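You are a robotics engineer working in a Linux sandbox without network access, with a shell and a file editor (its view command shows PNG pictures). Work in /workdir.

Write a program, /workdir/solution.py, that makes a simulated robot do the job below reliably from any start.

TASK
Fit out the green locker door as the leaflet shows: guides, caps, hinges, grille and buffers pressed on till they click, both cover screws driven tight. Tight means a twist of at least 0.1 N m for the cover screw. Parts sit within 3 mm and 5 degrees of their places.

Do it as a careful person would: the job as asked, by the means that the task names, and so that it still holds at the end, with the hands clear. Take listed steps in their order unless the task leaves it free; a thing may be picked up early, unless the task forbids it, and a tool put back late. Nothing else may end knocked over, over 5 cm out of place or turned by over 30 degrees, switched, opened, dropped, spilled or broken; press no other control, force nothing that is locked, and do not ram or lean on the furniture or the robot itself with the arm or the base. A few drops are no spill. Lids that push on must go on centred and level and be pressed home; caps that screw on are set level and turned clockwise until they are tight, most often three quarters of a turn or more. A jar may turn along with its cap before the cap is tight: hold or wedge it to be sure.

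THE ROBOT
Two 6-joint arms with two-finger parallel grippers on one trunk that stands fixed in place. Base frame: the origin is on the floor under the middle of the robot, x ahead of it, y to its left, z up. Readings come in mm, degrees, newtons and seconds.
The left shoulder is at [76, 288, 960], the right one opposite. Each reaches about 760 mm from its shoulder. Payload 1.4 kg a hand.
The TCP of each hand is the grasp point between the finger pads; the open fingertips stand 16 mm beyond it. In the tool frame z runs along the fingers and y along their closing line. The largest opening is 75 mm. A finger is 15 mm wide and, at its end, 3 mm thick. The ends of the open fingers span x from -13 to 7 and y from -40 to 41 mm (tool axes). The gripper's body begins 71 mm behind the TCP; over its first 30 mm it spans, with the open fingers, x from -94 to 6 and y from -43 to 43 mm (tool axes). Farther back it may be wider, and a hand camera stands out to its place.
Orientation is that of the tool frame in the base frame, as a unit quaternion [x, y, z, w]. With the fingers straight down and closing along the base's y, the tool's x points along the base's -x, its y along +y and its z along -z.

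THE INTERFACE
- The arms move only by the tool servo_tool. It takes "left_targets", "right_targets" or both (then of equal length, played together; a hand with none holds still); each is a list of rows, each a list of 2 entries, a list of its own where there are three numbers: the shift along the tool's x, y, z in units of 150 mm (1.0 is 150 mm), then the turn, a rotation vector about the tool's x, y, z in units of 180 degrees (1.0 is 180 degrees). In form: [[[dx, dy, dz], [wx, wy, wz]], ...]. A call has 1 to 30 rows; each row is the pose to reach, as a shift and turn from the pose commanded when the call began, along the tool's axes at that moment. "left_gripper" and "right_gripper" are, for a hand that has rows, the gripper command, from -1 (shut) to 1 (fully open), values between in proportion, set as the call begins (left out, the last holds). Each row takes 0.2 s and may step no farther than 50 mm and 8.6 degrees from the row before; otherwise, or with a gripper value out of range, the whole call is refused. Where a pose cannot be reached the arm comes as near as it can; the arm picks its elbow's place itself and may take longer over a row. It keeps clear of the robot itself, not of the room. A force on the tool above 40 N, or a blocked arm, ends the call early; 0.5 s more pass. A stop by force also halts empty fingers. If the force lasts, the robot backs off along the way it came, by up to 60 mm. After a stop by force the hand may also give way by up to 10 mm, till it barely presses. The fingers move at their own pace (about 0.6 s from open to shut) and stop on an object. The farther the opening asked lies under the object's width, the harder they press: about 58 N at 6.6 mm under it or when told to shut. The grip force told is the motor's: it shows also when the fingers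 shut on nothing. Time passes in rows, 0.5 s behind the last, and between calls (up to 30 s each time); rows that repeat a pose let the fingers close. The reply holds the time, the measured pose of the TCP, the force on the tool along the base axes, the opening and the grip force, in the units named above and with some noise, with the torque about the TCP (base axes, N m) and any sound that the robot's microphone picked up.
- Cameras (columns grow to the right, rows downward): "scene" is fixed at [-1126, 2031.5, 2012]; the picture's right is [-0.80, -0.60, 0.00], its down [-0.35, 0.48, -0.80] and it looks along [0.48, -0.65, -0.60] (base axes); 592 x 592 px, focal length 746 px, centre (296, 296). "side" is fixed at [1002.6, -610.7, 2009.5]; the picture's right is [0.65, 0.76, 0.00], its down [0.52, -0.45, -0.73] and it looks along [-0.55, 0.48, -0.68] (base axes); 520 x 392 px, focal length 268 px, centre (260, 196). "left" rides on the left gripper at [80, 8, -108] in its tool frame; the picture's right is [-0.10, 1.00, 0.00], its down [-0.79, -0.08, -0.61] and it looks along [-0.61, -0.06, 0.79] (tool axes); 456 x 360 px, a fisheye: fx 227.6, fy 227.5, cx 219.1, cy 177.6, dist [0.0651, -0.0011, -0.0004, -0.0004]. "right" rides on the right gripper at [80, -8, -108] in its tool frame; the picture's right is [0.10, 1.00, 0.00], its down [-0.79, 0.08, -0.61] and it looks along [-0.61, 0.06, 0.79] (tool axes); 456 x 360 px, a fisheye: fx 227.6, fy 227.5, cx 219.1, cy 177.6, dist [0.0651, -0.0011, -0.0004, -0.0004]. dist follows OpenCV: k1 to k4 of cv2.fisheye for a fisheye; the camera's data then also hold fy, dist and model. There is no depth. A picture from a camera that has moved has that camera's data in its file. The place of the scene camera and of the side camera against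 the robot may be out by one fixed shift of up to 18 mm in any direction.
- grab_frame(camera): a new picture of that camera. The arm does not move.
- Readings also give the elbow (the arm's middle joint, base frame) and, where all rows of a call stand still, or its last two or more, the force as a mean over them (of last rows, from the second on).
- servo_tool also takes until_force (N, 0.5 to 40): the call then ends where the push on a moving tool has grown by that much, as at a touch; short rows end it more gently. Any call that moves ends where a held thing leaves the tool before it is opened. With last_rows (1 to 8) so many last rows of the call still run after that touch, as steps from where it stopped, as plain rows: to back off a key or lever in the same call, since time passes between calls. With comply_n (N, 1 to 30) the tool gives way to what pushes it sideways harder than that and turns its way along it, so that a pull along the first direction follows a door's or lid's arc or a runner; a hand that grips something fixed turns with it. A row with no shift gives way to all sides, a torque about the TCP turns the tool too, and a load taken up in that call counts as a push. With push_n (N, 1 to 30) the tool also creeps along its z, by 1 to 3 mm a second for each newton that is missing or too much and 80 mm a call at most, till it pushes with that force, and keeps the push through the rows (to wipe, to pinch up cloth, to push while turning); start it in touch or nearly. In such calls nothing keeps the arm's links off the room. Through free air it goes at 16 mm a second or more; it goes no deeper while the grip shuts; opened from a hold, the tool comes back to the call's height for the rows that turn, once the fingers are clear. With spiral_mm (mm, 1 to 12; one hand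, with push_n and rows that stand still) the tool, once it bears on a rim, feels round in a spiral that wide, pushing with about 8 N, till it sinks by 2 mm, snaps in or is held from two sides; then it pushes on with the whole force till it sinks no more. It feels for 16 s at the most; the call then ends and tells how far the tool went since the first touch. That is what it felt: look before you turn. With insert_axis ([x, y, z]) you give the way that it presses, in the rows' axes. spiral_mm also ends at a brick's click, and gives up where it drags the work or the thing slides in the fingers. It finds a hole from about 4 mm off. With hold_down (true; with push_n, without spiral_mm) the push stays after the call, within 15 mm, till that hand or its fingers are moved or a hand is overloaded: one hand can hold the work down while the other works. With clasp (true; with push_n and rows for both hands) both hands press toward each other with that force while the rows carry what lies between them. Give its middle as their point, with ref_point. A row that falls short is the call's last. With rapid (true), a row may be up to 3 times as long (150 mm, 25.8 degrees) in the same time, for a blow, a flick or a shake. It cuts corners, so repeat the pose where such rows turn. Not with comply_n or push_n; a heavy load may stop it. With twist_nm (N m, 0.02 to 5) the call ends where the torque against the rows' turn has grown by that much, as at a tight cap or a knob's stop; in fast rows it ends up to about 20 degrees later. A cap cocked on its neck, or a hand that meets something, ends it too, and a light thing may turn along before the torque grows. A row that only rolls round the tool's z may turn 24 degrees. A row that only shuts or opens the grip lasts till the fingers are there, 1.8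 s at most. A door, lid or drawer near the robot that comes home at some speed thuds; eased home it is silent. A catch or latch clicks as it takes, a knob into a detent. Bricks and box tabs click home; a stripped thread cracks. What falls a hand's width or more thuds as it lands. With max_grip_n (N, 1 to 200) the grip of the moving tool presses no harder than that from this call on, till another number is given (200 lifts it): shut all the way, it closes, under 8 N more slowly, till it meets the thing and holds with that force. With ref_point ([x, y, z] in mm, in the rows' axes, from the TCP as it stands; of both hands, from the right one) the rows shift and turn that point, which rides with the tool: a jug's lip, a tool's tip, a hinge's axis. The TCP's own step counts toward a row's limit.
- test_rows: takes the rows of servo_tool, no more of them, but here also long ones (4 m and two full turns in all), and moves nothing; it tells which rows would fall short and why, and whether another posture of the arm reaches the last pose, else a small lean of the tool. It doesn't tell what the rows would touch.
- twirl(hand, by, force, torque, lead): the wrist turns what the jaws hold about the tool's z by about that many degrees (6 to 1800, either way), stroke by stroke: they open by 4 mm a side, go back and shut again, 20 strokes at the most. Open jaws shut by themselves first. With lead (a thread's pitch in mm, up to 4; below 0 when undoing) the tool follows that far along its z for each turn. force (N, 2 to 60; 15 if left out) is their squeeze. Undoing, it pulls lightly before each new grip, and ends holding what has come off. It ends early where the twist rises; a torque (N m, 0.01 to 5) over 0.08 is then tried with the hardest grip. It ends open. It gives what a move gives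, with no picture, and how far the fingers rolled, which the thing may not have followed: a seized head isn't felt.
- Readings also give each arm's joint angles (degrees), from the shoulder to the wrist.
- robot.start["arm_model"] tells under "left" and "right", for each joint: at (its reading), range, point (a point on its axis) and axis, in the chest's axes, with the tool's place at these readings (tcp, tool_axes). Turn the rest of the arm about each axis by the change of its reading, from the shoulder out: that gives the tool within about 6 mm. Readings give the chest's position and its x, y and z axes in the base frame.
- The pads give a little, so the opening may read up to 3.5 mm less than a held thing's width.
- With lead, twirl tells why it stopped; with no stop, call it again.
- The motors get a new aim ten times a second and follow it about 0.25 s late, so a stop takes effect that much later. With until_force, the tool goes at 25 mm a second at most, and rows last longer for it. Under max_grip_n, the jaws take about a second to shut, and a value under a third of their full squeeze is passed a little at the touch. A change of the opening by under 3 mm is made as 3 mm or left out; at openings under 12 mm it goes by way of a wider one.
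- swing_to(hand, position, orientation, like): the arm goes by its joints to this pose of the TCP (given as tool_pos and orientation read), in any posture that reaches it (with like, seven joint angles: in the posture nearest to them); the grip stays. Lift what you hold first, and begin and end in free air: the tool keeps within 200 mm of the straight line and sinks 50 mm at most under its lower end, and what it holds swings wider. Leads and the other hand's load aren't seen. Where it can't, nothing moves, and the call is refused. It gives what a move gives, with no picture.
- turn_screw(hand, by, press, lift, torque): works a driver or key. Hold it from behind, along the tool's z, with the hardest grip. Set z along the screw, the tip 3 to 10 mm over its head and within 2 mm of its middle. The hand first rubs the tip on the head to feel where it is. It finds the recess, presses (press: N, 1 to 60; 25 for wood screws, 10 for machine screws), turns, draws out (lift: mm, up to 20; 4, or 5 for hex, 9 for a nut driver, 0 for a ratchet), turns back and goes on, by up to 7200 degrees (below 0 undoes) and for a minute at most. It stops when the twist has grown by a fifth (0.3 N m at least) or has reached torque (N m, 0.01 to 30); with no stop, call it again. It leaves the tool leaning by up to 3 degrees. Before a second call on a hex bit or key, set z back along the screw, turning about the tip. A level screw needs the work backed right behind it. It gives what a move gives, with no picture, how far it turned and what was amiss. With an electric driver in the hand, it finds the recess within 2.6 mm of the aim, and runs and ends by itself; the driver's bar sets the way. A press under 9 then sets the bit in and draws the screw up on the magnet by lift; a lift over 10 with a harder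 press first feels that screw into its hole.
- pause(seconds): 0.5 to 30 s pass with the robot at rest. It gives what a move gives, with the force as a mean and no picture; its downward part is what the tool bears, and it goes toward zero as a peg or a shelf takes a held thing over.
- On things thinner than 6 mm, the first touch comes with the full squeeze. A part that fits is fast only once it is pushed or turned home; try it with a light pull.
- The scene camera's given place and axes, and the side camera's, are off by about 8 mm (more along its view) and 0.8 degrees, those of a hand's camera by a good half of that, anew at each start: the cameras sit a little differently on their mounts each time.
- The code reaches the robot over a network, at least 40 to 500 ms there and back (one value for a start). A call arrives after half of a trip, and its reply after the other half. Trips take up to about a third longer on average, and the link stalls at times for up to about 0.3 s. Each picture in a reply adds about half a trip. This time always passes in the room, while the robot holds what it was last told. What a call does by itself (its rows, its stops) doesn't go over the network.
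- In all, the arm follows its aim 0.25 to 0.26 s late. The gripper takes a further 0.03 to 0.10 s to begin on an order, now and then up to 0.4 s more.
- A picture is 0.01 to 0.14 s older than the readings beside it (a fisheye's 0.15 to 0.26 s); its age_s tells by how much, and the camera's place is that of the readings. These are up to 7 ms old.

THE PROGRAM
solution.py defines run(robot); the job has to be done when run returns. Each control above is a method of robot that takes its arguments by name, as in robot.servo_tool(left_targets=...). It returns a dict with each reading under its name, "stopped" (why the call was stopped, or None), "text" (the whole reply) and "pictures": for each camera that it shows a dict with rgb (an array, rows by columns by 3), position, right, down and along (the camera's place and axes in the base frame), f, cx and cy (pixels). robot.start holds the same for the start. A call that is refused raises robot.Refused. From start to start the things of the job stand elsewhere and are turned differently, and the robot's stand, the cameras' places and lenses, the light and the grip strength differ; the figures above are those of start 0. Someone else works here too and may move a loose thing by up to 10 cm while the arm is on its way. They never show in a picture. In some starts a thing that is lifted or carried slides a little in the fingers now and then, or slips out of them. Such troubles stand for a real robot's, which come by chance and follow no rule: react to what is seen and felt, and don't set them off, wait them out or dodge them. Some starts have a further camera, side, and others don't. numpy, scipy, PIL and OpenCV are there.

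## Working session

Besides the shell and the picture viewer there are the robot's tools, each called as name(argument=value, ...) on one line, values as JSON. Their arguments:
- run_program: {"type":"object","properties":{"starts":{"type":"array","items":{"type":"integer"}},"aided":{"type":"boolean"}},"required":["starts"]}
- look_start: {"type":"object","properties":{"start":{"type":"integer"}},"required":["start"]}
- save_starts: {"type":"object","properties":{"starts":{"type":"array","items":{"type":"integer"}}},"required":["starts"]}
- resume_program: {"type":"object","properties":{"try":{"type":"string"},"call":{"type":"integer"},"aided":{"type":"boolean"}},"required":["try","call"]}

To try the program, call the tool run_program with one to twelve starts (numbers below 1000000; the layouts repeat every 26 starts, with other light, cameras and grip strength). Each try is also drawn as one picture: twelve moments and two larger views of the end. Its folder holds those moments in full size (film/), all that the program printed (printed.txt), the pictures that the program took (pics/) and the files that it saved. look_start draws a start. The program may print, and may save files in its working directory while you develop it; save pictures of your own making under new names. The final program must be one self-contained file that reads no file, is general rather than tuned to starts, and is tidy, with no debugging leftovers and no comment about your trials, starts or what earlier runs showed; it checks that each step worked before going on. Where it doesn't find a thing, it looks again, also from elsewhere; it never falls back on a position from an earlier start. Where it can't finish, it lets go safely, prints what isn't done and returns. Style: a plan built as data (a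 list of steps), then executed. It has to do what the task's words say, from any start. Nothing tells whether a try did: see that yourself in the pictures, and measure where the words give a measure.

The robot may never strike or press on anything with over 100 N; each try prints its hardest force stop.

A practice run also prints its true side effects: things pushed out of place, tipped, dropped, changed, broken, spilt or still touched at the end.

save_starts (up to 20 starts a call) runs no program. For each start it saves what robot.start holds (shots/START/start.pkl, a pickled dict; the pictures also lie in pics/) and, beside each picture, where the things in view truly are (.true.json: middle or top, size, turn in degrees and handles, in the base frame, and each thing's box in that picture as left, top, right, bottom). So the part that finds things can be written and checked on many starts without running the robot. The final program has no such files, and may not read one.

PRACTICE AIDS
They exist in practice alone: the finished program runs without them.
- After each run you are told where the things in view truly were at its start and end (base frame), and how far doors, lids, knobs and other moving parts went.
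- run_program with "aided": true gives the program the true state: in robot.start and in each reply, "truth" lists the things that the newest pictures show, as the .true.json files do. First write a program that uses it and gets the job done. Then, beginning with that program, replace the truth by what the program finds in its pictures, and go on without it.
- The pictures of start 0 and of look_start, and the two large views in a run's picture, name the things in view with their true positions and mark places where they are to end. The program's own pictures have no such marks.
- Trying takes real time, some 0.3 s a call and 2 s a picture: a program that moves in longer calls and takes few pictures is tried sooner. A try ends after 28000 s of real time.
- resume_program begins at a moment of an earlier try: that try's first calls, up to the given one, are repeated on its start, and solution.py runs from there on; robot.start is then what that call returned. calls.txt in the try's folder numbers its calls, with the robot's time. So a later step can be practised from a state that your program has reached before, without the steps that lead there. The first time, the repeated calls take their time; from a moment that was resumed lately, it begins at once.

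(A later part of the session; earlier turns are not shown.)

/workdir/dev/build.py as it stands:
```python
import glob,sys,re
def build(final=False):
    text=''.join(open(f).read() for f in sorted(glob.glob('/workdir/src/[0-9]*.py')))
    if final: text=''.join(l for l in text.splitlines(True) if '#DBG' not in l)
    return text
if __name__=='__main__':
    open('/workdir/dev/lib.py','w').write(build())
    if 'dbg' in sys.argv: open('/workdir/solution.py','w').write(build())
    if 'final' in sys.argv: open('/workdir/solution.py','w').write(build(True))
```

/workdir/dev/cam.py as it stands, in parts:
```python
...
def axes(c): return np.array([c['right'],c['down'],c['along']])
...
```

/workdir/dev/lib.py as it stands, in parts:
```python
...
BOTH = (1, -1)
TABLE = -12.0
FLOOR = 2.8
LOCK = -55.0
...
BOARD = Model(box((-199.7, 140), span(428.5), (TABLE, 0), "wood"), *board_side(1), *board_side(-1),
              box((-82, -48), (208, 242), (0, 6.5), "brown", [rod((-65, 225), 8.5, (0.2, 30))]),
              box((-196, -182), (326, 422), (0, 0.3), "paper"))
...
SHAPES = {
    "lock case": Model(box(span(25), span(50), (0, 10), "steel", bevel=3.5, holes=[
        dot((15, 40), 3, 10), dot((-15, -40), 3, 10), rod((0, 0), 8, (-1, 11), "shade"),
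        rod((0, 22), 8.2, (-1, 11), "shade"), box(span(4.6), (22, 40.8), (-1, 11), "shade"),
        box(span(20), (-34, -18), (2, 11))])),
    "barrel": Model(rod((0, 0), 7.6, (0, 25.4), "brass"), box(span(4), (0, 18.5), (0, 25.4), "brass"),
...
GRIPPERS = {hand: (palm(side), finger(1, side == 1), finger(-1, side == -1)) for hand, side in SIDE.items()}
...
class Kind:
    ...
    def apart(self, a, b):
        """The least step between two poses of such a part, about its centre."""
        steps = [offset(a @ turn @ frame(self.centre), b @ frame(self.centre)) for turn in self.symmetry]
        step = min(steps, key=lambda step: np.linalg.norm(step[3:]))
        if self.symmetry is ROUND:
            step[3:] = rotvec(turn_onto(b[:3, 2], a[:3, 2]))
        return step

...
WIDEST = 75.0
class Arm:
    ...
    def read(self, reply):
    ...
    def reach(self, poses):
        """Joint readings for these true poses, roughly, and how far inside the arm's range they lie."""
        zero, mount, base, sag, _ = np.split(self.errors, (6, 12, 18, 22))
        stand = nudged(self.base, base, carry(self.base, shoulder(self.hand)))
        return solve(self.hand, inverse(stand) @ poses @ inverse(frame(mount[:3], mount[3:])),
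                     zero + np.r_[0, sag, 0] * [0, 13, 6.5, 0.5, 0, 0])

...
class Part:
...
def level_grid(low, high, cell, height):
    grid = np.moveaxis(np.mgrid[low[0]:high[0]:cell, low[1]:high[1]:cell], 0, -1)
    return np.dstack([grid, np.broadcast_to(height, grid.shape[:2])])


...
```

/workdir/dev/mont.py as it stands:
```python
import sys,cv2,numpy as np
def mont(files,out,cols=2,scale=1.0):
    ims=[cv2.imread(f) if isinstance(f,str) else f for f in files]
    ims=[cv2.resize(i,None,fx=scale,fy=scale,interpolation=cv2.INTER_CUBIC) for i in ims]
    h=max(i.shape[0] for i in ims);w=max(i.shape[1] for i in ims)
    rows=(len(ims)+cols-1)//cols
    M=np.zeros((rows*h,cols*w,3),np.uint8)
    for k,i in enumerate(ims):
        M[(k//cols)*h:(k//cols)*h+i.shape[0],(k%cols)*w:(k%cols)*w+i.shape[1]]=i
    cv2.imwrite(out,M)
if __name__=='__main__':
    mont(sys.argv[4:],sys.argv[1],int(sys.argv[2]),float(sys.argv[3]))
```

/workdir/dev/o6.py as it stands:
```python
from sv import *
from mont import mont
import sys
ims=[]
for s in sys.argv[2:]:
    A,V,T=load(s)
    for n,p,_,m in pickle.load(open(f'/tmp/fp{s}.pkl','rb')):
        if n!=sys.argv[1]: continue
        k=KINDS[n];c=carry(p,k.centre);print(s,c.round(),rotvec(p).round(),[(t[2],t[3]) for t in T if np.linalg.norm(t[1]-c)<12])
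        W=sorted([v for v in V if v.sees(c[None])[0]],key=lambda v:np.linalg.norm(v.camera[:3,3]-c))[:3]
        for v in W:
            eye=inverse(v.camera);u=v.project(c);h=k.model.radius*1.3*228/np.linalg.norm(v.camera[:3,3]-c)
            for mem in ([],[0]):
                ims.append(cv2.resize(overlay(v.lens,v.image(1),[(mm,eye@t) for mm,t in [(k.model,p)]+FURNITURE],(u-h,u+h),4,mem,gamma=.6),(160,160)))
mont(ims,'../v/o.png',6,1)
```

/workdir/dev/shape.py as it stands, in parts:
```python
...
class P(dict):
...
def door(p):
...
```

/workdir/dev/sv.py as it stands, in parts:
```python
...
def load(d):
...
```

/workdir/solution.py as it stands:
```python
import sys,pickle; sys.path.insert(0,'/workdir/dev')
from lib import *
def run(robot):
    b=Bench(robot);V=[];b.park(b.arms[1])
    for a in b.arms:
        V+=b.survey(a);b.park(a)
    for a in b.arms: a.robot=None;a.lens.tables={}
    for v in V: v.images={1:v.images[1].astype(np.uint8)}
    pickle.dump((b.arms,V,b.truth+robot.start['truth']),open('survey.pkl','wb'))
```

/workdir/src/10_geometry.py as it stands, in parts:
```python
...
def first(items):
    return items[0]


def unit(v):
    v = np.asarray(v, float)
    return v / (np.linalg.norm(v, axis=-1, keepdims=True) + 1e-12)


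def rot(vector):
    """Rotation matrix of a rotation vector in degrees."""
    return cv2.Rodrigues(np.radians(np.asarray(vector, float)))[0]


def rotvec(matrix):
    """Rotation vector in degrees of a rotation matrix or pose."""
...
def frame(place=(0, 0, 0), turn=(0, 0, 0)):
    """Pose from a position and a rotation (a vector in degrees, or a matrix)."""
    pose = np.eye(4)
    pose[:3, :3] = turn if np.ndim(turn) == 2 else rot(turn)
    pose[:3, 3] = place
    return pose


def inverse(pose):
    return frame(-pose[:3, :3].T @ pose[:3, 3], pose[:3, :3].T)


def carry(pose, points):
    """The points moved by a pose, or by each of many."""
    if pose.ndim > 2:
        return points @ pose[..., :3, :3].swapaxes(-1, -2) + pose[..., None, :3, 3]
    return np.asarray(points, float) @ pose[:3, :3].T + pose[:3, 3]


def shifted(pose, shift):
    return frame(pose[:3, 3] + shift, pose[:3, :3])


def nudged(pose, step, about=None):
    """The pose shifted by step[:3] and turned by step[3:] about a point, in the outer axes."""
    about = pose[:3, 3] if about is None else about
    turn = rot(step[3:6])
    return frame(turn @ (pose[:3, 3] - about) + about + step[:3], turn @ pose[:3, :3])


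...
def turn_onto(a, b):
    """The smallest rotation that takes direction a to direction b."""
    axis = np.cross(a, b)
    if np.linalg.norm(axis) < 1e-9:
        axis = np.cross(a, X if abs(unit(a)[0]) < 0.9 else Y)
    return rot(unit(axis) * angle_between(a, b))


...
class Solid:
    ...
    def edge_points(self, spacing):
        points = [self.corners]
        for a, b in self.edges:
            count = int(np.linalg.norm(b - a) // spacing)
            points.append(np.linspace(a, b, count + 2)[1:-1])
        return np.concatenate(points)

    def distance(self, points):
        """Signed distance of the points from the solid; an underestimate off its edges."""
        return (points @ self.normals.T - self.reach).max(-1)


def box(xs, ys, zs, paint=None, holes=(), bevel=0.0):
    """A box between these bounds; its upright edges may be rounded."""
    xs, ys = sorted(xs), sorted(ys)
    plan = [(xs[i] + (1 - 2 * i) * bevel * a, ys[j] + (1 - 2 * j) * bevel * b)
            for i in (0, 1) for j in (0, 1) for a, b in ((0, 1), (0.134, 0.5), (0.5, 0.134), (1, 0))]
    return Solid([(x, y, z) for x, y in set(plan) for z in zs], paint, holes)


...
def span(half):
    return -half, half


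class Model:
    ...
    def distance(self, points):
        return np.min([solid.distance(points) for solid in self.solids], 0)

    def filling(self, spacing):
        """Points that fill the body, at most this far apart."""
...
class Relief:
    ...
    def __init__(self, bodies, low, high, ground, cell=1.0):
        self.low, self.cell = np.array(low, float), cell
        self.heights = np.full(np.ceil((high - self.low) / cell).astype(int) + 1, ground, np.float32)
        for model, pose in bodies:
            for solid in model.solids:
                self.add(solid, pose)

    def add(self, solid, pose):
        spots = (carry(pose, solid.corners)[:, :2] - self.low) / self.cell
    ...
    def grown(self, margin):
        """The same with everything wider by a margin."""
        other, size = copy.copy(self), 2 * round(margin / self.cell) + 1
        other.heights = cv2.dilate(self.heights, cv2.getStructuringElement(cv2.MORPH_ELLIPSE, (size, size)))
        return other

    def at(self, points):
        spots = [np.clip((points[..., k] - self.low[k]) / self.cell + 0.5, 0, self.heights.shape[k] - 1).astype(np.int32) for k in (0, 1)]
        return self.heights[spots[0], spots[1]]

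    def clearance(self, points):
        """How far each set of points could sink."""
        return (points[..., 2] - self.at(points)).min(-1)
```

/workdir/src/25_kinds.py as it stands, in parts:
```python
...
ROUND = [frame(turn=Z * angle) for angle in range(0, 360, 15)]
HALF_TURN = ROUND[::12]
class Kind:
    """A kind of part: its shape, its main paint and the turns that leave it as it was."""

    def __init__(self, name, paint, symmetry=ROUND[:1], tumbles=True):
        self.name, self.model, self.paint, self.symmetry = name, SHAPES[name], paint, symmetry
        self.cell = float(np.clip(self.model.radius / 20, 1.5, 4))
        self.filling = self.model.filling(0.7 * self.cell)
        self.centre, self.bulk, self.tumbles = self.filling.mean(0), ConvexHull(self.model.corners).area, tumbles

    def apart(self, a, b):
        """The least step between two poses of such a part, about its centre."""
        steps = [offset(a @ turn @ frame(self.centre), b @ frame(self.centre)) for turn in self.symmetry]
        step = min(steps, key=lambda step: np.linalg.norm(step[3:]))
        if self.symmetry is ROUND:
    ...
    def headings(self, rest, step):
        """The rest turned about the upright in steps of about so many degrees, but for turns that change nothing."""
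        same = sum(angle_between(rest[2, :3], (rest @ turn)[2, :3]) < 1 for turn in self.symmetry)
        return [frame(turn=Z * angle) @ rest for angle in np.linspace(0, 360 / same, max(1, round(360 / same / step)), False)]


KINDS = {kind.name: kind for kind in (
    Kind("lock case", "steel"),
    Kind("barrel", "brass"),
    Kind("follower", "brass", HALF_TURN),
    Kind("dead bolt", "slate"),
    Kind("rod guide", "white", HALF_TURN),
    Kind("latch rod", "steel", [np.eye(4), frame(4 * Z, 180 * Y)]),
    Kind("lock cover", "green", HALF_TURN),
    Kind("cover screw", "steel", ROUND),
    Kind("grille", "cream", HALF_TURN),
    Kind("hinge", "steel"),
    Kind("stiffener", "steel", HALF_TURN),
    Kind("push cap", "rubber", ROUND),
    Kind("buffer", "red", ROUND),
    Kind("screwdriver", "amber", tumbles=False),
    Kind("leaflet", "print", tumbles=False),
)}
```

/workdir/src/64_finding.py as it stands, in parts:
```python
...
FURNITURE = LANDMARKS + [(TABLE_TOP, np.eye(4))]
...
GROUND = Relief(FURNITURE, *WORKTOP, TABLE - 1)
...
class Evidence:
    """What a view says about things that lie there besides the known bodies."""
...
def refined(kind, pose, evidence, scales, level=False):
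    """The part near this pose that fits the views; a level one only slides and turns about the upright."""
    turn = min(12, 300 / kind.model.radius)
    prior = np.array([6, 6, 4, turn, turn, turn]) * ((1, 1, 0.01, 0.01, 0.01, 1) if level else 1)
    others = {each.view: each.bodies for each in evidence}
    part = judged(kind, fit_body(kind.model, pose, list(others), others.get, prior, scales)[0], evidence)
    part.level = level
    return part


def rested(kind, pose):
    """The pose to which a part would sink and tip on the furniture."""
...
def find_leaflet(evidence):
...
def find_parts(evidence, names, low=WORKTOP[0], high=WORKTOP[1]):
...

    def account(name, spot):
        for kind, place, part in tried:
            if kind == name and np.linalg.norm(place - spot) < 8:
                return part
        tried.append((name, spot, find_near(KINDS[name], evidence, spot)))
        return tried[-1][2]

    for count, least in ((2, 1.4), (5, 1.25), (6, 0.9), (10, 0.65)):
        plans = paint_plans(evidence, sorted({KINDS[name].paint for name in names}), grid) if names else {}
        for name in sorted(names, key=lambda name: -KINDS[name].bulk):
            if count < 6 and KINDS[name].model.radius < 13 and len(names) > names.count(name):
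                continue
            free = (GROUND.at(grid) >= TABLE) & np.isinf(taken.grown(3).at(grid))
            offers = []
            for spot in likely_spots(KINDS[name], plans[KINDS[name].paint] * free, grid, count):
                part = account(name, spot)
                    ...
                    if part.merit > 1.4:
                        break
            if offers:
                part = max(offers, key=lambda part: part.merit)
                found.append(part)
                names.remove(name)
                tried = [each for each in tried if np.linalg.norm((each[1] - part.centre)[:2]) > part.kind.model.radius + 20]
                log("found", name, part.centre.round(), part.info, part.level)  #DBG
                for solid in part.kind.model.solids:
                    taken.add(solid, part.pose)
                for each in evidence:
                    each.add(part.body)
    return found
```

```bash
cd /workdir/dev; cat /tmp/a.out | tail -1; python o6.py "cover screw" 63 45 38; grep -a "cover screw" /tmp/fp63.log | grep -a -- "-41[0-9]" | head -4
```

```text
63 [  97. -362.    5.] [-35. -73. -43.] []
45 [-142. -187.    5.] [  7. -79.   8.] [(58.0, 78)]
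45 [-208. -200.   -7.] [-21. -88. -96.] [(-177.0, 78)]
38 [-218.   -3.   -7.] [ 49. -68.  59.] [(-56.0, 78)]
38 [-213. -236.   -7.] [-57. -64. -69.] [(-137.0, 78)]
      rough cover screw [-123 -415    0] 0.27
    cover screw [-123. -418.    5.] True 15/0.38/0.64 t79 13/0.41/0.64 t71 12/0.29/0.63 t139 12/0.28/0.62 t111
```

View /workdir/v/o.png

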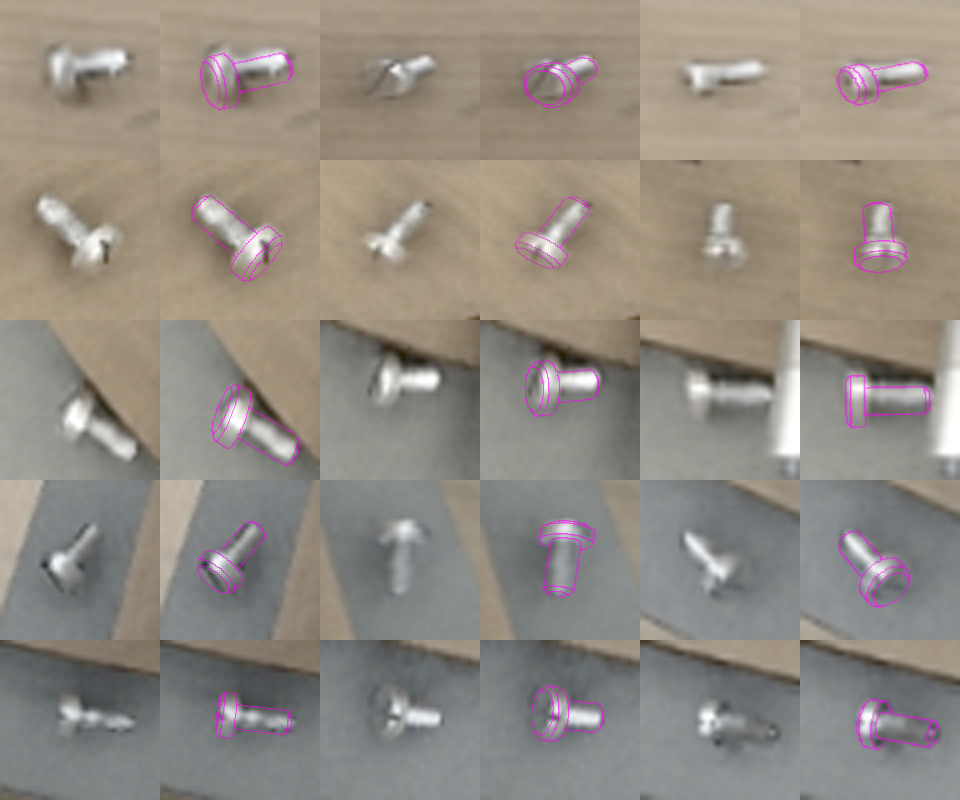

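```bash
cd /workdir
sed -i 's/(10, 0.65))/(10, 0.5))/; s/(1, 1, 0.01, 0.01, 0.01, 1) if level/(1, 1, 0.1, 0.01, 0.01, 1) if level/' src/64_finding.py; cat dev/exp.py dev/dbg.py dev/t.sh dev/last.sh; ls runs | tail -22 | tr '\n' ' '; tail -5 runs/019*/calls.txt
```

```text
from lib import *
import pickle,dbg
from dbg import log
from shape import overlay
class Ex:
    def __init__(s,robot,kit=None):
        s.robot=robot;s.arms={h:Arm(robot,h) for h in HANDS};s.parts={};s.n=0;s.views=[]
        if kit is None:
            st=[t for t in robot.start['truth'] if t['name']=='door stiffener'][0]['centre'];kit=(st[0]+162,st[1],752)
        s.kit=np.array(kit,float)
        for a in s.arms.values(): a.base=frame(-s.kit)
    def bodies(s,but=()): return [(p.model,p.pose) for p in s.parts.values() if p not in but and all(a.load is None or a.load[0] is not p for a in s.arms.values())]
    def held(s,v): return [(v.arm.load[0].model,v.pose@v.arm.load[1])] if v.arm.load else []
    def look(s,a,scales=(2,2,1,1),learn=True):
        r=s.robot.grab_frame(camera=a.hand);s.truth=r.get('truth',[]);v=View(a,r['pictures'][a.hand]);s.views.append(v)
        if scales:
            g=v.pose;I,ok=fit_view(v,[(DOOR,np.eye(4)),(BOARD,np.eye(4))],s.bodies()+s.held(v),a.uncertainty(),scales)
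            if learn: a.learn(v.pose,I)
            log('   look',offset(v.pose,g),'ok %.2f'%ok)
        return v
    def show(s,v,name='',win=((70,20),(380,230)),zoom=3):
        eye=inverse(v.camera);B=[(DOOR,np.eye(4)),(BOARD,np.eye(4))]+s.bodies()+s.held(v)+gripper_bodies(v.arm.hand,v.pose,v.gap)
        s.n+=1;cv2.imwrite('o%02d%s.png'%(s.n,name),overlay(v.lens,v.image(1),[(m,eye@T) for m,T in B],win,zoom))
    def park(s,a): a.swing(solve(a.hand,frame((230,SIDE[a.hand]*430,980),leaning(0,0)))[0])
    def travel(s,a,T,z=90,**kw):
        p=a.pose
        if p[2,3]<z-5: a.glide(shifted(p,(z-p[2,3])*Z),100,still=0)
        up=shifted(T,max(0,z-T[2,3])*Z);assert a.reach(up)[1]>0,('reach',up[:3,3],a.reach(up))
        a.swing(a.joints_for(up),**kw)
        if T[2,3]<z: a.glide(T,80)
    def calibrate(s,a):
        sd=SIDE[a.hand];V=[]
        for k,(p,yaw,pitch) in enumerate((((-110,60,140),-30,5),((-130,0,110),-80,10),((-70,130,100),20,20),((-120,120,90),-30,-10),((-20,200,90),-70,30))):
            T=frame(np.array(p)*[1,sd,1],leaning(sd*yaw,pitch))
            while a.reach(T)[1]<3: T=shifted(T,unit((carry(a.base,shoulder(a.hand))-T[:3,3])*[1,1,0])*10)
            a.swing(a.joints_for(T),opening=(75,30,50,10,75)[k],still=3)
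            v=s.look(a,None);V.append(v)
            if k==0: fit_mount(a,V)
            if k==3: fit_mount(a,V)
            g=v.pose;I,ok=fit_view(v,[(DOOR,np.eye(4)),(BOARD,np.eye(4))],[],a.uncertainty()*2,(8,8,8,4,4,4,2,2,1,1) if k<2 else (4,4,2,2,1,1));a.learn(v.pose,I)
            log('   cal',offset(v.pose,g),'ok %.2f'%ok)
    def load6(s):
        O=pickle.load(open('/workdir/dev/scene6.pkl','rb'))[1]
        K=dict(case='lock case',rod='latch rod',cover='lock cover',cap='push cap',driver='screwdriver',guide='rod guide',bolt='dead bolt',screw='cover screw')
        for k,T in O.items():
            n=k.rstrip('12')
            if n not in('door','board','guide2'): s.parts[k]=Part(K.get(n,n),shifted(T,-s.kit))
    def scene(s,but=()): return [(DOOR,np.eye(4)),(BOARD,np.eye(4))]+s.bodies(but)
    def refit(s,p,views,prior=(3,3,1,2,2,4),scales=(2,2,1,1)):
        g=p.pose;p.pose,I=fit_body(p.model,g,views,lambda v:s.scene([p])+s.held(v),np.array(prior,float),scales);log('   fit',p.kind,p.pose[:3,3],offset(p.pose,g))
    def inhand(s,a,v,prior=(2,2,2,3,3,3)):
        p,H=a.load;g=v.pose@H;T,I=fit_body(p.model,g,[v],lambda v:s.scene([p]),np.array(prior,float),(2,2,1,1));a.load=(p,inverse(v.pose)@T);log('   inhand',offset(T,g),np.sqrt(np.diag(np.linalg.inv(I+np.diag(np.array(prior,float)**-2)))))
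    def aim(s,a,T,tol=.7,n=4,speed=30):
        for k in range(n):
            a.glide(T,speed);o=offset(a.pose,T)
            if np.hypot(*o[:2])<tol and abs(o[2])<1.5: break
        log('   aim',k,o)
    def pick(s,a,p,G,width,force=None,show=False):
        s.travel(a,shifted(p.pose@G,30*Z),opening=min(75,width+16));v=s.look(a);s.refit(p,[v],(2,2,.3,.3,.3,3))
        s.aim(a,p.pose@G,1.0,2)
        a.wait(6,opening=0,**({'max_grip_n':force} if force else {}));H=inverse(a.pose)@p.pose
        a.load=(p,H);a.glide(shifted(a.pose,45*Z),40);v=s.look(a);s.inhand(a,v)
        if show: s.show(v,'held',((130,60),(330,240)))
    def hover(s,a,target,h):
        T=lambda:shifted(target,h*Z)@inverse(a.load[1])
        s.travel(a,shifted(T(),12*Z));v=s.look(a);s.inhand(a,v,(1,1,1,1.5,1.5,1.5));s.aim(a,T());log('   part',offset(a.pose@a.load[1],target))
    def push(s,a,target,n,rows=8,**kw):
        a.wait(rows,push_n=n,insert_axis=(a.pose[:3,:3].T@-Z).tolist(),**kw);log('   part',offset(a.pose@a.load[1],target))
    def release(s,a,target,show=True,by=7):
        p,H=a.load;p.pose=a.pose@H;a.wait(3,opening=min(75,a.gap+by));a.load=None;a.glide(shifted(a.pose,30*Z),40)
        v=s.look(a);p.pose=target;s.refit(p,[v],(2,2,2,2,2,4))
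        if show: s.show(v,'done',((130,60),(330,240)))
def grip(x,y,z,yaw,pitch):
    "fingertips' lowest point at z"
    R=leaning(yaw,pitch);low=(np.array([[6.3,0,16],[-5.5,0,16]])@R.T)[:,2].min()
    return frame(np.array([x,y,z-low])-(R@[0,0,9])*[1,1,0],R)
class Ex2(Ex):
    def lower(s,a,T,h0,h1,span=40,step=1.5):
        n=int(np.ceil((h0-h1)/step));out=[]
        for h in np.linspace(h0,h1,n+1)[:-1]:
            a.creep(shifted(T,h*Z),-Z*(h0-h1)/n,span);out.append(offset(a.pose,shifted(T,(h-(h0-h1)/n)*Z)))
        log('   lower',np.hypot(*np.array(out)[:,:2].T),out[-1])
    def hover(s,a,target,h,span=40):
        T=lambda:target@inverse(a.load[1])
        s.travel(a,shifted(T(),(h+14)*Z));v=s.look(a);s.inhand(a,v,(1,1,1,1.5,1.5,1.5));s.lower(a,T(),h+14,h+5,span);v=s.look(a);log('   seen',offset(a.pose@a.load[1],target));s.lower(a,T(),h+5,h,span,1.2)
    def relax(s,a): a.wait(5,push_n=1,insert_axis=(a.pose[:3,:3].T@-Z).tolist())
    def press(s,a,T,forces):
        s.travel(a,shifted(T,15*Z),opening=8);s.look(a);s.lower(a,T,15,4,step=3)
        for f in forces: a.wait(8,push_n=f,insert_axis=(a.pose[:3,:3].T@-Z).tolist())
        s.relax(a);a.glide(shifted(a.pose,40*Z))

    def true(s,word): return [(np.array(t['centre'])-s.kit,t['size'],t['yaw'],t['tilt']) for t in s.truth if word in t['name']]
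    def dump(s): pickle.dump([(v.arm.hand,v.pose,v.gap,v.arm.mount,v.image(1).astype(np.uint8)) for v in s.views],open('views.pkl','wb'))
    def resume(s):
        pass
import numpy as np,time
np.set_printoptions(precision=1,suppress=True,linewidth=200)
LOG=None;T0=time.time()
SKIP=('left_','right_','chest','head','time_s','left joints','right joints')
def log(*a,**k):
    global LOG
    if LOG is None: LOG=open('trace.txt','w')
    print(*a,file=LOG,flush=True,**k)
def extra(r): return ' | '.join(l for l in r['text'].split('\n') if l and not l.startswith(SKIP+('stop',)))
def trace(arm,rows,options):
    r=arm.reply;h=arm.hand
    log('%6.1f'%r['time_s'],h[0],len(rows),{k.split('_',1)[1] if k.startswith(h) else k:np.round(v,2).tolist() for k,v in options.items() if k!='insert_axis'},arm.pose[:3,3],'F',arm.force,'Mz',r[h+'_ft_torque'][2],'gap',arm.gap,r[h+'_grip_force'],(r['stopped'] or '')[:110],extra(r))
R=$(sh /workdir/dev/last.sh $1); sed -n '/^#/,$p' $R/trace.txt | grep -v -e '  look' -e ' {} .*[0-9]  *$' -e ' aim ' | cut -c1-${W:-300}
ls -d /workdir/runs/* | tail -${1:-1} | head -1
014_start3 015_start9 016_start9 017_start9 018_start9 019_start9 020_start26 020_start37 020_start47 020_start49 021_start26 021_start27 021_start29 021_start47 022_start33 022_start36 022_start38 022_start41 022_start45 022_start46 022_start48 022_start63 365 704.6 s servo_tool
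366 704.8 s grab_frame
367 710.6 s servo_tool
368 711.5 s servo_tool
369 713.6 s servo_tool
```

```bash
cd /workdir; python - <<'E'
p='/workdir/src/25_kinds.py';s=open(p).read()
s=s.replace('''    """A kind of part: its shape, its main paint and the turns that leave it as it was."""

    def __init__(self, name, paint, symmetry=ROUND[:1], tumbles=True):
        self.name, self.model, self.paint, self.symmetry = name, SHAPES[name], paint, symmetry
''','''    """A kind of part: its shape, its main paint, the turns that leave it as it was, and where it can be pinched.

    A pinch is a point between the pads, their closing line, the width there and a cost."""

    def __init__(self, name, paint, symmetry=ROUND[:1], pinches=()):
        self.name, self.model, self.paint, self.symmetry, self.pinches = name, SHAPES[name], paint, symmetry, pinches
''')
s=s.replace("self.centre, self.bulk, self.tumbles = self.filling.mean(0), ConvexHull(self.model.corners).area, tumbles","self.centre, self.bulk, self.tumbles = self.filling.mean(0), ConvexHull(self.model.corners).area, bool(pinches)")
a=s.index('KINDS = {')
s=s[:a]+'''KINDS = {kind.name: kind for kind in (
    Kind("lock case", "steel", pinches=[((0, y, 8), X, 50, abs(y) / 60) for y in (0, 18, -18)]),
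    Kind("barrel", "brass", pinches=[((0, 0, 19), X, 15.2, 0), ((0, 0, 12), X, 15.2, 0), ((0, 5.4, 19), Y, 26.1, 0.15),
                                     ((0, 0, 12.7), Z, 25.7, 0.2)]),
    Kind("follower", "brass", HALF_TURN, [((0, 0, 23), Y, 8, 0), ((0, 0, 9), Y, 15, 0.1), ((0, 0, 20.5), X, 35, 0.4)]),
    Kind("dead bolt", "slate", pinches=[((-8, 0, 17), Y, 11.6, 0), ((-8, 0, 17), X, 13.3, 0.05), ((0, 0, 6), Y, 14, 0.1),
                                        ((0, 0, 5), X, 38, 0.2), ((-8, 0, 11.2), Z, 22.5, 0.2)]),
    Kind("rod guide", "white", HALF_TURN, [((0, 0, 13), X, 26, 0), ((0, 0, 19), X, 26, 0), ((0, 0, 11), Y, 15.6, 0.1)]),
    Kind("latch rod", "steel", [np.eye(4), frame(4 * Z, 180 * Y)],
         [((0, y, 3.6), X, 10, abs(y - 75) / 150) for y in (35, 50, 85, 100)]),
    Kind("lock cover", "green", HALF_TURN, [((0, y, 25), X, 56, abs(y) / 80) for y in (0, 22, -22)]),
    Kind("cover screw", "steel", ROUND, [((0, 0, 15.7), X, 10.5, 0)]),
    Kind("grille", "cream", HALF_TURN, [((0, y, 13.5), X, 35.6, abs(y) / 60) for y in (0, 18, -18)]),
    Kind("hinge", "steel", pinches=[((19.5, 0, 14.5), Y, 58, 0), ((19.5, 0, 14.5), X, 12.6, 0.3)]),
    Kind("stiffener", "steel", HALF_TURN, [((0, y, 13), X, 25.6, abs(y) / 80) for y in (0, 25, -25)]),
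    Kind("push cap", "rubber", ROUND, [((0, 0, 10.5), X, 15.8, 0)]),
    Kind("buffer", "red", ROUND, [((0, 0, 11), X, 14, 0), ((0, 0, 15), X, 14, 0.05)]),
    Kind("screwdriver", "amber"),
    Kind("leaflet", "print"),
)}
'''
open(p,'w').write(s)
p='/workdir/src/10_geometry.py';s=open(p).read()
s=s.replace('''        for model, pose in bodies:
            for solid in model.solids:
                self.add(solid, pose)

    def add(self, solid, pose):''','''        for body in bodies:
            self.add(*body)

    def add(self, model, pose):
        for solid in model.solids:
            self.add_solid(solid, pose)

    def add_solid(self, solid, pose):''')
open(p,'w').write(s)
p='/workdir/src/64_finding.py';s=open(p).read()
s=s.replace('''                for solid in part.kind.model.solids:
                    taken.add(solid, part.pose)
''','''                taken.add(*part.body)
''')
open(p,'w').write(s)
E
cat > src/66_routes.py <<'E'


# ---------------------------------------------------------------- grips and routes

PADS = [(0, 2, 0), (0, 7, 0.05), (0, 10.5, 0.15), (0, 13, 0.35), (3.5, 13, 0.45), (-3, 13, 0.45)]
ROLL = 5
RELEASE = 3.5
TIP_POINTS = GRIPPERS["left"][1].solids[0].edge_points(5) * (1, 1.15, 1) + 2 * Z
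SHANK_POINTS = np.concatenate([solid.edge_points(12) for solid in GRIPPERS["left"][1].solids[1:3]])
BODY_POINTS = np.concatenate([box((-94, 6), span(45), (-101, -68.5)).edge_points(16),
                              box((74, 96), span(19), (-126, -104)).edge_points(10)])
SKEWS = list(itertools.product((0, 8, -8, 16, -16, 24, -24), (0, 12, -12, 24, -24)))


def finger_points(points, *gaps):
    """Points of one finger, on both fingers at these openings."""
    return np.concatenate([(points + Y * gap / 2) * (1, side, 1) for gap in gaps for side in BOTH])


class Grips:
    """The ways to hold a kind of part, as poses of the tool in its frame. The pinch lies at one of several places on the pads."""

    def __init__(self, kind):
        rolls = np.array([frame(turn=Y * angle) for angle in range(0, 360, ROLL)])
        poses, self.pinches, self.costs = [], [], []
        for (index, (centre, axis, width, cost)), side, (x, z, pad_cost) in itertools.product(enumerate(kind.pinches), BOTH, PADS):
            poses.append(frame(centre, turn_onto(Y, side * axis)) @ rolls @ frame((-x, 0, -z)))
            fingers = carry(poses[-1], finger_points(np.r_[TIP_POINTS, SHANK_POINTS], width + 1.5))
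            room = np.minimum(kind.model.distance(fingers).min(1), kind.model.distance(carry(poses[-1], BODY_POINTS)).min(1) - 3)
            self.pinches += [index] * len(rolls)
            self.costs += list(np.where(room > 0, cost + pad_cost, np.inf))
        self.poses, self.pinches, self.costs = np.concatenate(poses), np.array(self.pinches), np.array(self.costs)
        self.centres, self.axes, self.widths = (np.array(values, float)[self.pinches] for values in list(zip(*kind.pinches))[:3])


grips_of = functools.cache(Grips)


class Room:
    """The space that some bodies on the furniture leave for a hand."""

    def __init__(self, bodies):
        self.exact = copy.deepcopy(GROUND)
        for body in bodies:
            self.exact.add(*body)
        self.tight, self.loose = self.exact.grown(2), self.exact.grown(5)

    def for_hand(self, tools, *gaps):
        """How far the fingertips could sink from these poses, the same with a wider berth, and how far the rest of the hand could."""
        tips = carry(tools, finger_points(TIP_POINTS, *gaps).astype(np.float32))
        rest = carry(tools, np.r_[finger_points(SHANK_POINTS, gaps[-1]), BODY_POINTS].astype(np.float32))
        return self.tight.clearance(tips), self.loose.clearance(tips), self.loose.clearance(rest)

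    def cost(self, tools, width):
        tips, berth, rest = self.for_hand(tools, width, min(width + 2 * RELEASE, WIDEST))
        cost = 0.6 * ramp(tips, 3, -0.5) ** 2 + 0.3 * (berth < -1) + 0.6 * ramp(rest, 12, 2) ** 2
        return np.where((tips > -0.5) & (rest > 2), cost, np.inf)

    def free_spots(self, width, count):
        """Places on the board or the door with this much bare ground around them, the roomiest first."""
        grid = level_grid(BOARD.low, BOARD.high, 4, 0)
        heights = self.tight.at(grid)
        bare = (cv2.morphologyEx(heights, cv2.MORPH_GRADIENT, np.ones((3, 3))) < 0.5) & (heights > -1) & (heights < FLOOR + 0.2)
        room = cv2.distanceTransform(np.pad(bare, 1).astype(np.uint8), cv2.DIST_L2, 5)[1:-1, 1:-1] * 4 + 4
        spots = []
        while len(spots) < count and room.max() > width:
            spots.append(grid[np.unravel_index(room.argmax(), room.shape)])
            room[np.linalg.norm(grid - spots[-1], axis=-1) < 65] = 0
        return spots


def ramp(values, start, end):
    return np.clip((values - start) / (end - start), 0, 1)


def reach_cost(arm, tools):
    """How awkward it is for the arm to come down on these poses."""
    above = tools.copy()
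    above[:, 2, 3] += 30
    margin = np.minimum(arm.reach(tools)[1], arm.reach(above)[1] + 0.5)
    wrist = carry(inverse(arm.base), tools[:, :3] @ [-44, 0, -166, 1])
    cost = 0.6 * ramp(margin, 12, 1.5) ** 2 + 0.6 * ramp(wrist[:, 0], 240, 190)
    return np.where((margin > 1.5) & (wrist[:, 0] > 190), cost, np.inf)


@dataclass
class Holds:
    """Ways to have a part in a hand at some places: which place, which arm and grip, the tool's pose and the cost."""
    places: np.ndarray
    holds: np.ndarray
    tools: np.ndarray
    costs: np.ndarray

    @staticmethod
    def joined(many):
        return Holds(*map(np.concatenate, zip(*(vars(each).values() for each in many))))

    def only(self, chosen):
        return Holds(*(values[chosen] for values in vars(self).values()))


def cheapest(keys, costs, size):
    best = np.full(size, np.inf)
    np.minimum.at(best, keys, costs)
    return best


def holds_at(kind, poses, arms, room, slant=12, skews=SKEWS[:1]):
    """The holds of a part at these poses. A skewed one tips or turns the part as the fingers close."""
    grips = grips_of(kind)
    poses = (np.array(poses)[:, None] @ np.array(kind.symmetry)).reshape(-1, 4, 4).astype(np.float32)
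    upward, slopes = (poses[:, 2, :3] @ grips.poses[:, :3, k].T for k in (2, 1))
    rows, picks = np.nonzero((upward < -0.55) & (np.abs(slopes) < np.sin(np.radians(slant))) & np.isfinite(grips.costs))
    straight = poses[rows] @ grips.poses[picks].astype(np.float32)
    centres = (poses[rows, :3] @ np.c_[grips.centres, np.ones(len(grips.poses))][picks, :, None])
    plain = grips.costs[picks] + 0.25 * (upward[rows, picks] + 1) + 1.5 * np.abs(slopes[rows, picks])
    found = []
    for tip, turn in skews:
        tools = straight.copy()
        if tip or turn:
            turns = rot(turn * Z) @ Rotation.from_rotvec(tip * unit(np.cross(Z, tools[:, :3, 1])), degrees=True).as_matrix()
            tools[:, :3] = turns @ np.dstack([tools[:, :3, :3], tools[:, :3, 3:] - centres])
            tools[:, :3, 3:] += centres
        extremes = carry(tools, np.array([(6.3, 0, 16.7), (-5.5, 0, 16.7), (96, 0, -104), (-94, 0, -68.5)], np.float32))
        likely = np.flatnonzero((extremes[..., 2] - GROUND.at(extremes[:, :1]).clip(TABLE, FLOOR)).min(1) > -13)
        reaches = np.full((len(arms), len(tools)), np.inf)
        reaches[:, likely] = [reach_cost(arm, tools[likely]) for arm in arms]
        costs = np.full(len(tools), np.inf)
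        for width in np.unique(grips.widths):
            mine = np.flatnonzero(np.isfinite(reaches).any(0) & (grips.widths[picks] == width))
            for some in np.array_split(mine, 1 + len(mine) // 2000):
                costs[some] = room.cost(tools[some], width + 0.4 * (abs(tip) + abs(turn)))
        costs = costs + reaches + plain + 0.035 * abs(tip) + 0.025 * abs(turn) + 0.2 * bool(tip or turn)
        hands, chosen = np.nonzero(np.isfinite(costs))
        found.append(Holds(rows[chosen] // len(kind.symmetry), hands * len(grips.poses) + picks[chosen], tools[chosen],
                           costs[hands, chosen]))
    return Holds.joined(found)


class Routes:
    """The cheapest ways to bring a part from any hold to one of its goals, with put-downs on the way where they help."""

    LEG = 1.2

    def __init__(self, kind, goals, arms, room):
        self.kind, self.arms, self.room, self.grips = kind, arms, room, grips_of(kind)
        self.size = len(arms) * len(self.grips.poses)
        self.goals, self.stops = [pose for pose, _ in goals], None
        self.ends = holds_at(kind, self.goals, arms, room, 1 if kind.symmetry is ROUND else 45)
        self.ends.costs += np.array([cost for _, cost in goals])[self.ends.places]
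        self.to_go = cheapest(self.ends.holds, self.ends.costs, self.size)

    def allow_stops(self):
        kind, poses, steadiness = self.kind, [], []
        for spot in self.room.free_spots(min(kind.model.radius, np.median(kind.model.high - kind.model.low) / 2 + 12), 18):
            for rest, steady in kind.rests:
                for pose in kind.headings(rest, 15) if steady > 10 else ():
                    pose = shifted(pose, spot + Z * self.room.exact.at(spot))
                    points = carry(pose, kind.filling[::7])
                    if np.ptp(self.room.loose.at(points)) < 0.5 and np.ptp(self.room.exact.at(points)) < 0.5:
                        poses.append(pose)
                        steadiness.append(steady)
        picks = Holds.joined([holds_at(kind, poses[k:k + 100], self.arms, self.room, 1 if kind.symmetry is ROUND else 13)
                              for k in range(0, len(poses), 100)] if 0 else [holds_at(kind, poses, self.arms, self.room, 1 if kind.symmetry is ROUND else 13)])
        steady, rolls, drops = np.array(steadiness)[picks.places], 360 // ROLL, []
        for tilt in range(-3, 4):
            drop = picks.only(steady * 0.5 > abs(tilt) * ROLL * (1 + (steady < 15)))
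            drop.holds += (drop.holds + tilt) % rolls - drop.holds % rolls
            drop.costs += self.LEG + (3 + 20 * abs(tilt)) / np.array(steadiness)[drop.places] * 0.5
            drops.append(drop.only(np.isfinite(self.grips.costs[drop.holds % len(self.grips.poses)])))
        self.stops, direct = Holds.joined(drops), self.to_go
        for _ in range(5):
            onward = cheapest(picks.places, picks.costs + self.to_go[picks.holds], len(poses))[self.stops.places]
            self.to_go = np.minimum(direct, cheapest(self.stops.holds, self.stops.costs + onward, self.size))
        self.stops.costs += onward

    def best_pick(self, pose, shunned=0.0):
        """The cost of the best route from this pose, its first hold and the tool's pose for that."""
        if self.kind.symmetry is ROUND and abs(pose[2, 2]) < 0.99:
            pose = pose @ frame(turn=Z * (np.degrees(np.arctan2(pose[2, 1], pose[2, 0])) + 90))
        best = (np.inf, None, None)
        for skews in (SKEWS[:1], SKEWS[:1 if self.kind.symmetry is ROUND else None]):
            picks = holds_at(self.kind, [pose], self.arms, self.room, 35, skews)
            for stops in (False, True):
                if stops and self.stops is None and len(picks.costs) and best[0] > self.LEG + 0.8:
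                    self.allow_stops()
                costs = picks.costs + (self.to_go + shunned)[picks.holds]
                if len(costs):
                    best = costs.min(), picks.holds[costs.argmin()], picks.tools[costs.argmin()].astype(float)
            if best[0] < self.LEG + 0.8:
                break
        return best

    def best_place(self, hold):
        """Where a part in this hold goes next: its pose, and the number of the goal, or None for a put-down."""
        offers = [(each.costs[k], each, k) for each in (self.ends, self.stops) if each is not None
                  for k in np.flatnonzero(each.holds == hold)]
        cost, each, k = min(offers, key=first, default=(np.inf, None, None))
        if np.isinf(cost):
            return None, None
        pose = each.tools[k] @ inverse(self.grips.poses[hold % len(self.grips.poses)])
        return frame(pose[:3, 3], rotvec(pose)), each.places[k] if each is self.ends else None
E
python - <<'E'
p='/workdir/src/66_routes.py';s=open(p).read()
a=s.index('        picks = Holds.joined([holds_at');b=s.index('        steady, rolls')
s=s[:a]+'        picks = holds_at(kind, poses, self.arms, self.room, 1 if kind.symmetry is ROUND else 13)\n'+s[b:]
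open(p,'w').write(s)
E
cat > src/80_plan.py <<'E'


# ---------------------------------------------------------------- the job

@dataclass(frozen=True)
class Step:
    """A part goes to a place on the door. It is pushed with some force, and may be set down with a lean where the arms are short."""
    name: str
    place: tuple
    heading: float = 0
    push: float = 6
    clicks: bool = False
    lean: float = 0

    @property
    def seat(self):
        return frame(np.add(self.place, FLOOR * Z), self.heading * Z)

    def goals(self):
        edge = carry(self.seat, KINDS[self.name].model.low * X)
        return [(nudged(self.seat, np.r_[0, 0, 0, -lean * Y], edge), lean * 0.04) for lean in np.arange(0, self.lean + 1, 4)]


PLAN = [
    Step("lock case", (LOCK, 0, 0)),
    Step("follower", (LOCK, 0, 0)),
    Step("barrel", (LOCK, 22, 0)),
    Step("dead bolt", (LOCK, -26, 2)),
    Step("rod guide", (LOCK - 15, 135, 0), push=22, clicks=True),
    Step("rod guide", (LOCK + 15, -135, 0), push=22, clicks=True),
    Step("latch rod", (LOCK - 15, 0, 14)),
    Step("latch rod", (LOCK + 15, 0, 14), heading=180),
    Step("lock cover", (LOCK, 0, 0.6)),
    Step("cover screw", (LOCK, 68, 25.6), push=3),
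    Step("cover screw", (LOCK, -68, 25.6), push=3),
    Step("grille", (76, 0, 0), push=25, clicks=True, lean=40),
    Step("hinge", (75.7, 108, 0), push=22, clicks=True),
    Step("hinge", (75.7, -108, 0), push=22, clicks=True),
    Step("stiffener", (22, 0, 0), lean=16),
    Step("push cap", (22, 141.8, 2), push=20, clicks=True),
    Step("push cap", (22, -141.8, 2), push=20, clicks=True),
    Step("buffer", (-92, 103, 0), push=20, clicks=True),
    Step("buffer", (-92, -103, 0), push=20, clicks=True),
]
E
cd dev; cat > pl.py <<'E'
from sv import *
import sys,time
def desc(arms,R,hold,tool):
    G=len(R.grips.poses);g=hold%G
    return '%s p%d pad%d pitch%d sl%d'%(arms[hold//G].hand[0],R.grips.pinches[g],g//72%6,np.degrees(np.arctan2(tool[2,0]*-1,-tool[2,2])),np.degrees(np.arcsin(tool[2,1])))
for s in sys.argv[1:]:
    A,V,T=load(s);P=[Part(KINDS[n],p) for n,p,_,_ in pickle.load(open(f'/tmp/fp{s}.pkl','rb'))]
    E=[Evidence(v,FURNITURE) for v in V if not setattr(v.arm,'cast',np.array([0,-.06,4.8],np.float32))];P.append(find_leaflet(E));del E
    print('==',s,inverse(A[0].base)[:3,3].round());legs=0
    for st in PLAN:
        t=time.time();best=None
        for p in [p for p in P if p.kind.name==st.name and not p.fitted]:
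            R=Routes(p.kind,st.goals(),A,Room([q.body for q in P if q is not p]));b=R.best_pick(p.pose)
            if best is None or b[0]<best[0][0]: best=b,p,R
        if best is None: print(st.name,'absent');continue
        (c,hold,tool),p,R=best;out=[]
        for k in range(6):
            if np.isinf(c): out.append('NO ROUTE seat%.1f at %s'%(R.ends.costs.min(initial=99),p.centre.round()));break
            out.append(desc(A,R,hold,tool));pose,goal=R.best_place(hold);legs+=1
            out[-1]+='>%d'%np.degrees(np.arctan2(-(pose@R.grips.poses[hold%len(R.grips.poses)])[2,0],-(pose@R.grips.poses[hold%len(R.grips.poses)])[2,2]))
            if goal is not None: out[-1]+=' goal%d'%goal;break
            out[-1]+=' @%d,%d'%tuple(pose[:2,3]);_,hold,tool=R.best_pick(rested(p.kind,pose));c=c if np.isfinite(_) else _
        print('%-11s %.1f %.0fs'%(st.name,c,time.time()-t),' | '.join(out),flush=True)
        p.pose,p.fitted=st.seat,True
    print('legs',legs)
E
python build.py; export OMP_NUM_THREADS=1 OPENBLAS_NUM_THREADS=1; timeout 500 python pl.py 45
```

```text
== 45 [576. -60. 760.]
lock case   1.0 0s r p0 pad4 pitch39 sl0>40 goal0
follower    0.4 0s r p0 pad2 pitch35 sl0>35 goal0
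barrel      0.9 0s l p0 pad2 pitch45 sl0>45 goal0
dead bolt   2.5 4s l p0 pad2 pitch39 sl0>39 @-154,222 | r p0 pad3 pitch35 sl0>35 goal0
rod guide   1.8 15s l p1 pad3 pitch-34 sl0>54 goal0
rod guide   4.0 7s r p0 pad4 pitch-10 sl0>-10 @-84,-272 | r p1 pad4 pitch54 sl0>-35 goal0
latch rod   5.0 2s l p1 pad3 pitch10 sl0>0 @-127,221 | l p3 pad3 pitch0 sl0>0 goal0
latch rod   inf 1s NO ROUTE seat0.1 at [  3. 394.  14.]
lock cover  0.0 0s r p0 pad0 pitch-4 sl0>-4 goal0
cover screw 2.4 2s r p0 pad4 pitch44 sl0>-34 goal0
cover screw inf 0s NO ROUTE seat0.3 at [-208. -200.   -7.]
grille      1.9 0s r p0 pad2 pitch-9 sl0>-10 goal5
hinge       inf 3s NO ROUTE seat99.0 at [-194. -226.   12.]
hinge       1.8 2s r p0 pad1 pitch0 sl0>0 @-53,-301 | r p0 pad2 pitch40 sl0>40 goal0
stiffener   0.6 0s r p0 pad1 pitch-29 sl0>-30 goal1
push cap    2.7 4s r p0 pad2 pitch-14 sl0>-14 @-159,-48 | l p0 pad3 pitch40 sl0>40 goal0
push cap    0.8 0s r p0 pad3 pitch34 sl0>35 goal0
buffer      inf 0s NO ROUTE seat0.4 at [ 112. -192.    7.]
buffer      inf 0s NO ROUTE seat0.4 at [ 134. -151.    7.]
legs 19
```

```bash
cd /workdir; python - <<'E'
p='/workdir/src/25_kinds.py';s=open(p).read()
s=s.replace("((0, y, 3.6), X, 10,","((0, y, 4.3), X, 10,")
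s=s.replace("[((0, 0, 15.7), X, 10.5, 0)]","[((0, 0, 15.7), X, 10.5, 0), ((0, 0, 9), Z, 18, 0.3)]")
s=s.replace("[((0, 0, 10.5), X, 15.8, 0)]","[((0, 0, 10.5), X, 15.8, 0), ((0, 0, 9.6), Z, 19.3, 0.3)]")
s=s.replace("((0, 0, 15), X, 14, 0.05)]","((0, 0, 15), X, 14, 0.05), ((0, 0, 11), Z, 22, 0.1)]")
open(p,'w').write(s)
p='/workdir/src/66_routes.py';s=open(p).read()
s=s.replace("SKEWS[:1 if self.kind.symmetry is ROUND else None]","SKEWS[:5 if self.kind.symmetry is ROUND else None]")
s=s.replace("""    poses = (np.array(poses)[:, None] @ np.array(kind.symmetry)).reshape(-1, 4, 4).astype(np.float32)""","""    poses = (np.reshape(poses, (-1, 1, 4, 4)) @ np.array(kind.symmetry)).reshape(-1, 4, 4).astype(np.float32)""")
s=s.replace("""    rows, picks = np.nonzero((upward < -0.55) & (np.abs(slopes) < np.sin(np.radians(slant))) & np.isfinite(grips.costs))
""","""    needed = (np.arange(len(poses)) % len(kind.symmetry) == 0)[:, None] | (grips.axes[:, 2] == 0)
    rows, picks = np.nonzero((upward < -0.55) & (np.abs(slopes) < np.sin(np.radians(slant))) & np.isfinite(grips.costs) & needed)
""")
s=s.replace("self.ends = holds_at(kind, self.goals, arms, room, 1 if kind.symmetry is ROUND else 45)","self.ends = holds_at(kind, self.goals, arms, room, 45)")
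s=s.replace("holds_at(kind, poses, self.arms, self.room, 1 if kind.symmetry is ROUND else 13)","holds_at(kind, poses, self.arms, self.room, 12)")
open(p,'w').write(s)
p='/workdir/src/80_plan.py';s=open(p).read()
a=s.index('        edge = carry');b=s.index('PLAN = [')
s=s[:a]+'''        model, goals = KINDS[self.name].model, [(self.seat, 0)]
        for lean, low in itertools.product(np.arange(4, self.lean + 1, 4), (Y, -Y) if self.name == "hinge" else (-X,)):
            edge = carry(self.seat, model.corners[np.argmax(model.corners @ low - model.corners[:, 2])])
            goals.append((nudged(self.seat, np.r_[0, 0, 0, lean * np.cross(Z, low)], edge), lean * 0.04))
        return goals


'''+s[b:]
s=s.replace('0), push=22, clicks=True),\n    Step("hinge"','0), push=22, clicks=True, lean=8),\n    Step("hinge"').replace('-108, 0), push=22, clicks=True)','-108, 0), push=22, clicks=True, lean=8)')
open(p,'w').write(s)
E
cd dev; python build.py; export OMP_NUM_THREADS=1 OPENBLAS_NUM_THREADS=1; (python pl.py 45 26 29 41 48 27 > /tmp/a.out 2>&1 &) ; timeout 560 python pl.py 33 46 36 63 47 38 > /tmp/b.out 2>&1; sleep 10; head -21 /tmp/a.out;  grep -ahE "==|NO ROUTE|legs|absent|Error" /tmp/a.out /tmp/b.out | tail -n +3 | cut -c1-150
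```

```text
== 45 [576. -60. 760.]
lock case   1.0 0s r p0 pad4 pitch39 sl0>40 goal0
follower    0.4 1s r p0 pad2 pitch35 sl0>35 goal0
barrel      0.9 0s l p0 pad2 pitch45 sl0>45 goal0
dead bolt   2.5 5s l p0 pad2 pitch39 sl0>39 @-154,222 | r p0 pad3 pitch35 sl0>35 goal0
rod guide   1.8 18s l p1 pad3 pitch-34 sl0>54 goal0
rod guide   4.0 9s r p0 pad4 pitch-10 sl0>-10 @-84,-272 | r p1 pad4 pitch54 sl0>-35 goal0
latch rod   4.6 3s l p2 pad4 pitch20 sl0>20 @-127,221 | l p3 pad4 pitch24 sl0>24 goal0
latch rod   4.6 1s l p2 pad4 pitch20 sl0>20 @-102,310 | r p3 pad4 pitch45 sl0>45 goal0
lock cover  0.0 0s r p0 pad0 pitch-4 sl0>-4 goal0
cover screw 2.4 3s r p0 pad4 pitch44 sl0>-34 goal0
cover screw inf 0s NO ROUTE seat0.3 at [-208. -200.   -7.]
grille      1.9 0s r p0 pad2 pitch-9 sl0>-10 goal5
hinge       inf 4s NO ROUTE seat99.0 at [-194. -226.   12.]
hinge       1.8 2s r p0 pad1 pitch0 sl0>0 @-53,-301 | r p0 pad2 pitch40 sl0>40 goal0
stiffener   0.6 0s r p0 pad1 pitch-29 sl0>-30 goal1
push cap    2.7 8s r p0 pad2 pitch-14 sl0>-14 @-159,-48 | l p0 pad3 pitch40 sl0>40 goal0
push cap    0.8 0s r p0 pad3 pitch34 sl0>35 goal0
buffer      4.9 18s r p0 pad4 pitch45 sl0>-45 @-159,19 | l p1 pad1 pitch15 sl0>15 goal0
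buffer      inf 9s NO ROUTE seat0.4 at [ 134. -151.    7.]
legs 23
hinge       inf 4s NO ROUTE seat99.0 at [-194. -226.   12.]
buffer      inf 9s NO ROUTE seat0.4 at [ 134. -151.    7.]
legs 23
== 26 [ 540. -120.  770.]
push cap    inf 0s NO ROUTE seat0.1 at [195.  34.  -5.]
legs 22
== 29 [540. -24. 760.]
rod guide   inf 0s NO ROUTE seat0.1 at [-11. 439.   2.]
cover screw inf 0s NO ROUTE seat0.3 at [-100. -193.    5.]
legs 24
== 41 [492. -72. 760.]
legs 22
== 48 [ 534. -114.  750.]
legs 24
== 27 [528.  30. 760.]
push cap    inf 0s NO ROUTE seat0.3 at [165. -62.  -5.]
legs 25
== 33 [528.  30. 760.]
rod guide   inf 0s NO ROUTE seat0.1 at [-211.  308.    2.]
buffer      inf 9s NO ROUTE seat0.4 at [ 122. -210.    7.]
legs 20
== 46 [522.  18. 770.]
barrel      inf 9s NO ROUTE seat0.2 at [-215.  267.   -5.]
cover screw inf 0s NO ROUTE seat0.3 at [-148. -254.    5.]
cover screw inf 0s NO ROUTE seat0.3 at [-209. -244.   -7.]
push cap    inf 0s NO ROUTE seat0.3 at [ 198. -299.   -5.]
buffer      inf 0s NO ROUTE seat0.4 at [ 161. -101.   -5.]
legs 18
== 36 [ 540. -162.  790.]
legs 24
== 63 [528. -60. 750.]
cover screw absent
legs 23
== 47 [ 534. -174.  780.]
cover screw inf 0s NO ROUTE seat0.3 at [-211. -201.   -6.]
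legs 24
== 38 [474. -18. 760.]
cover screw inf 0s NO ROUTE seat0.3 at [-213. -236.   -7.]
legs 21
```

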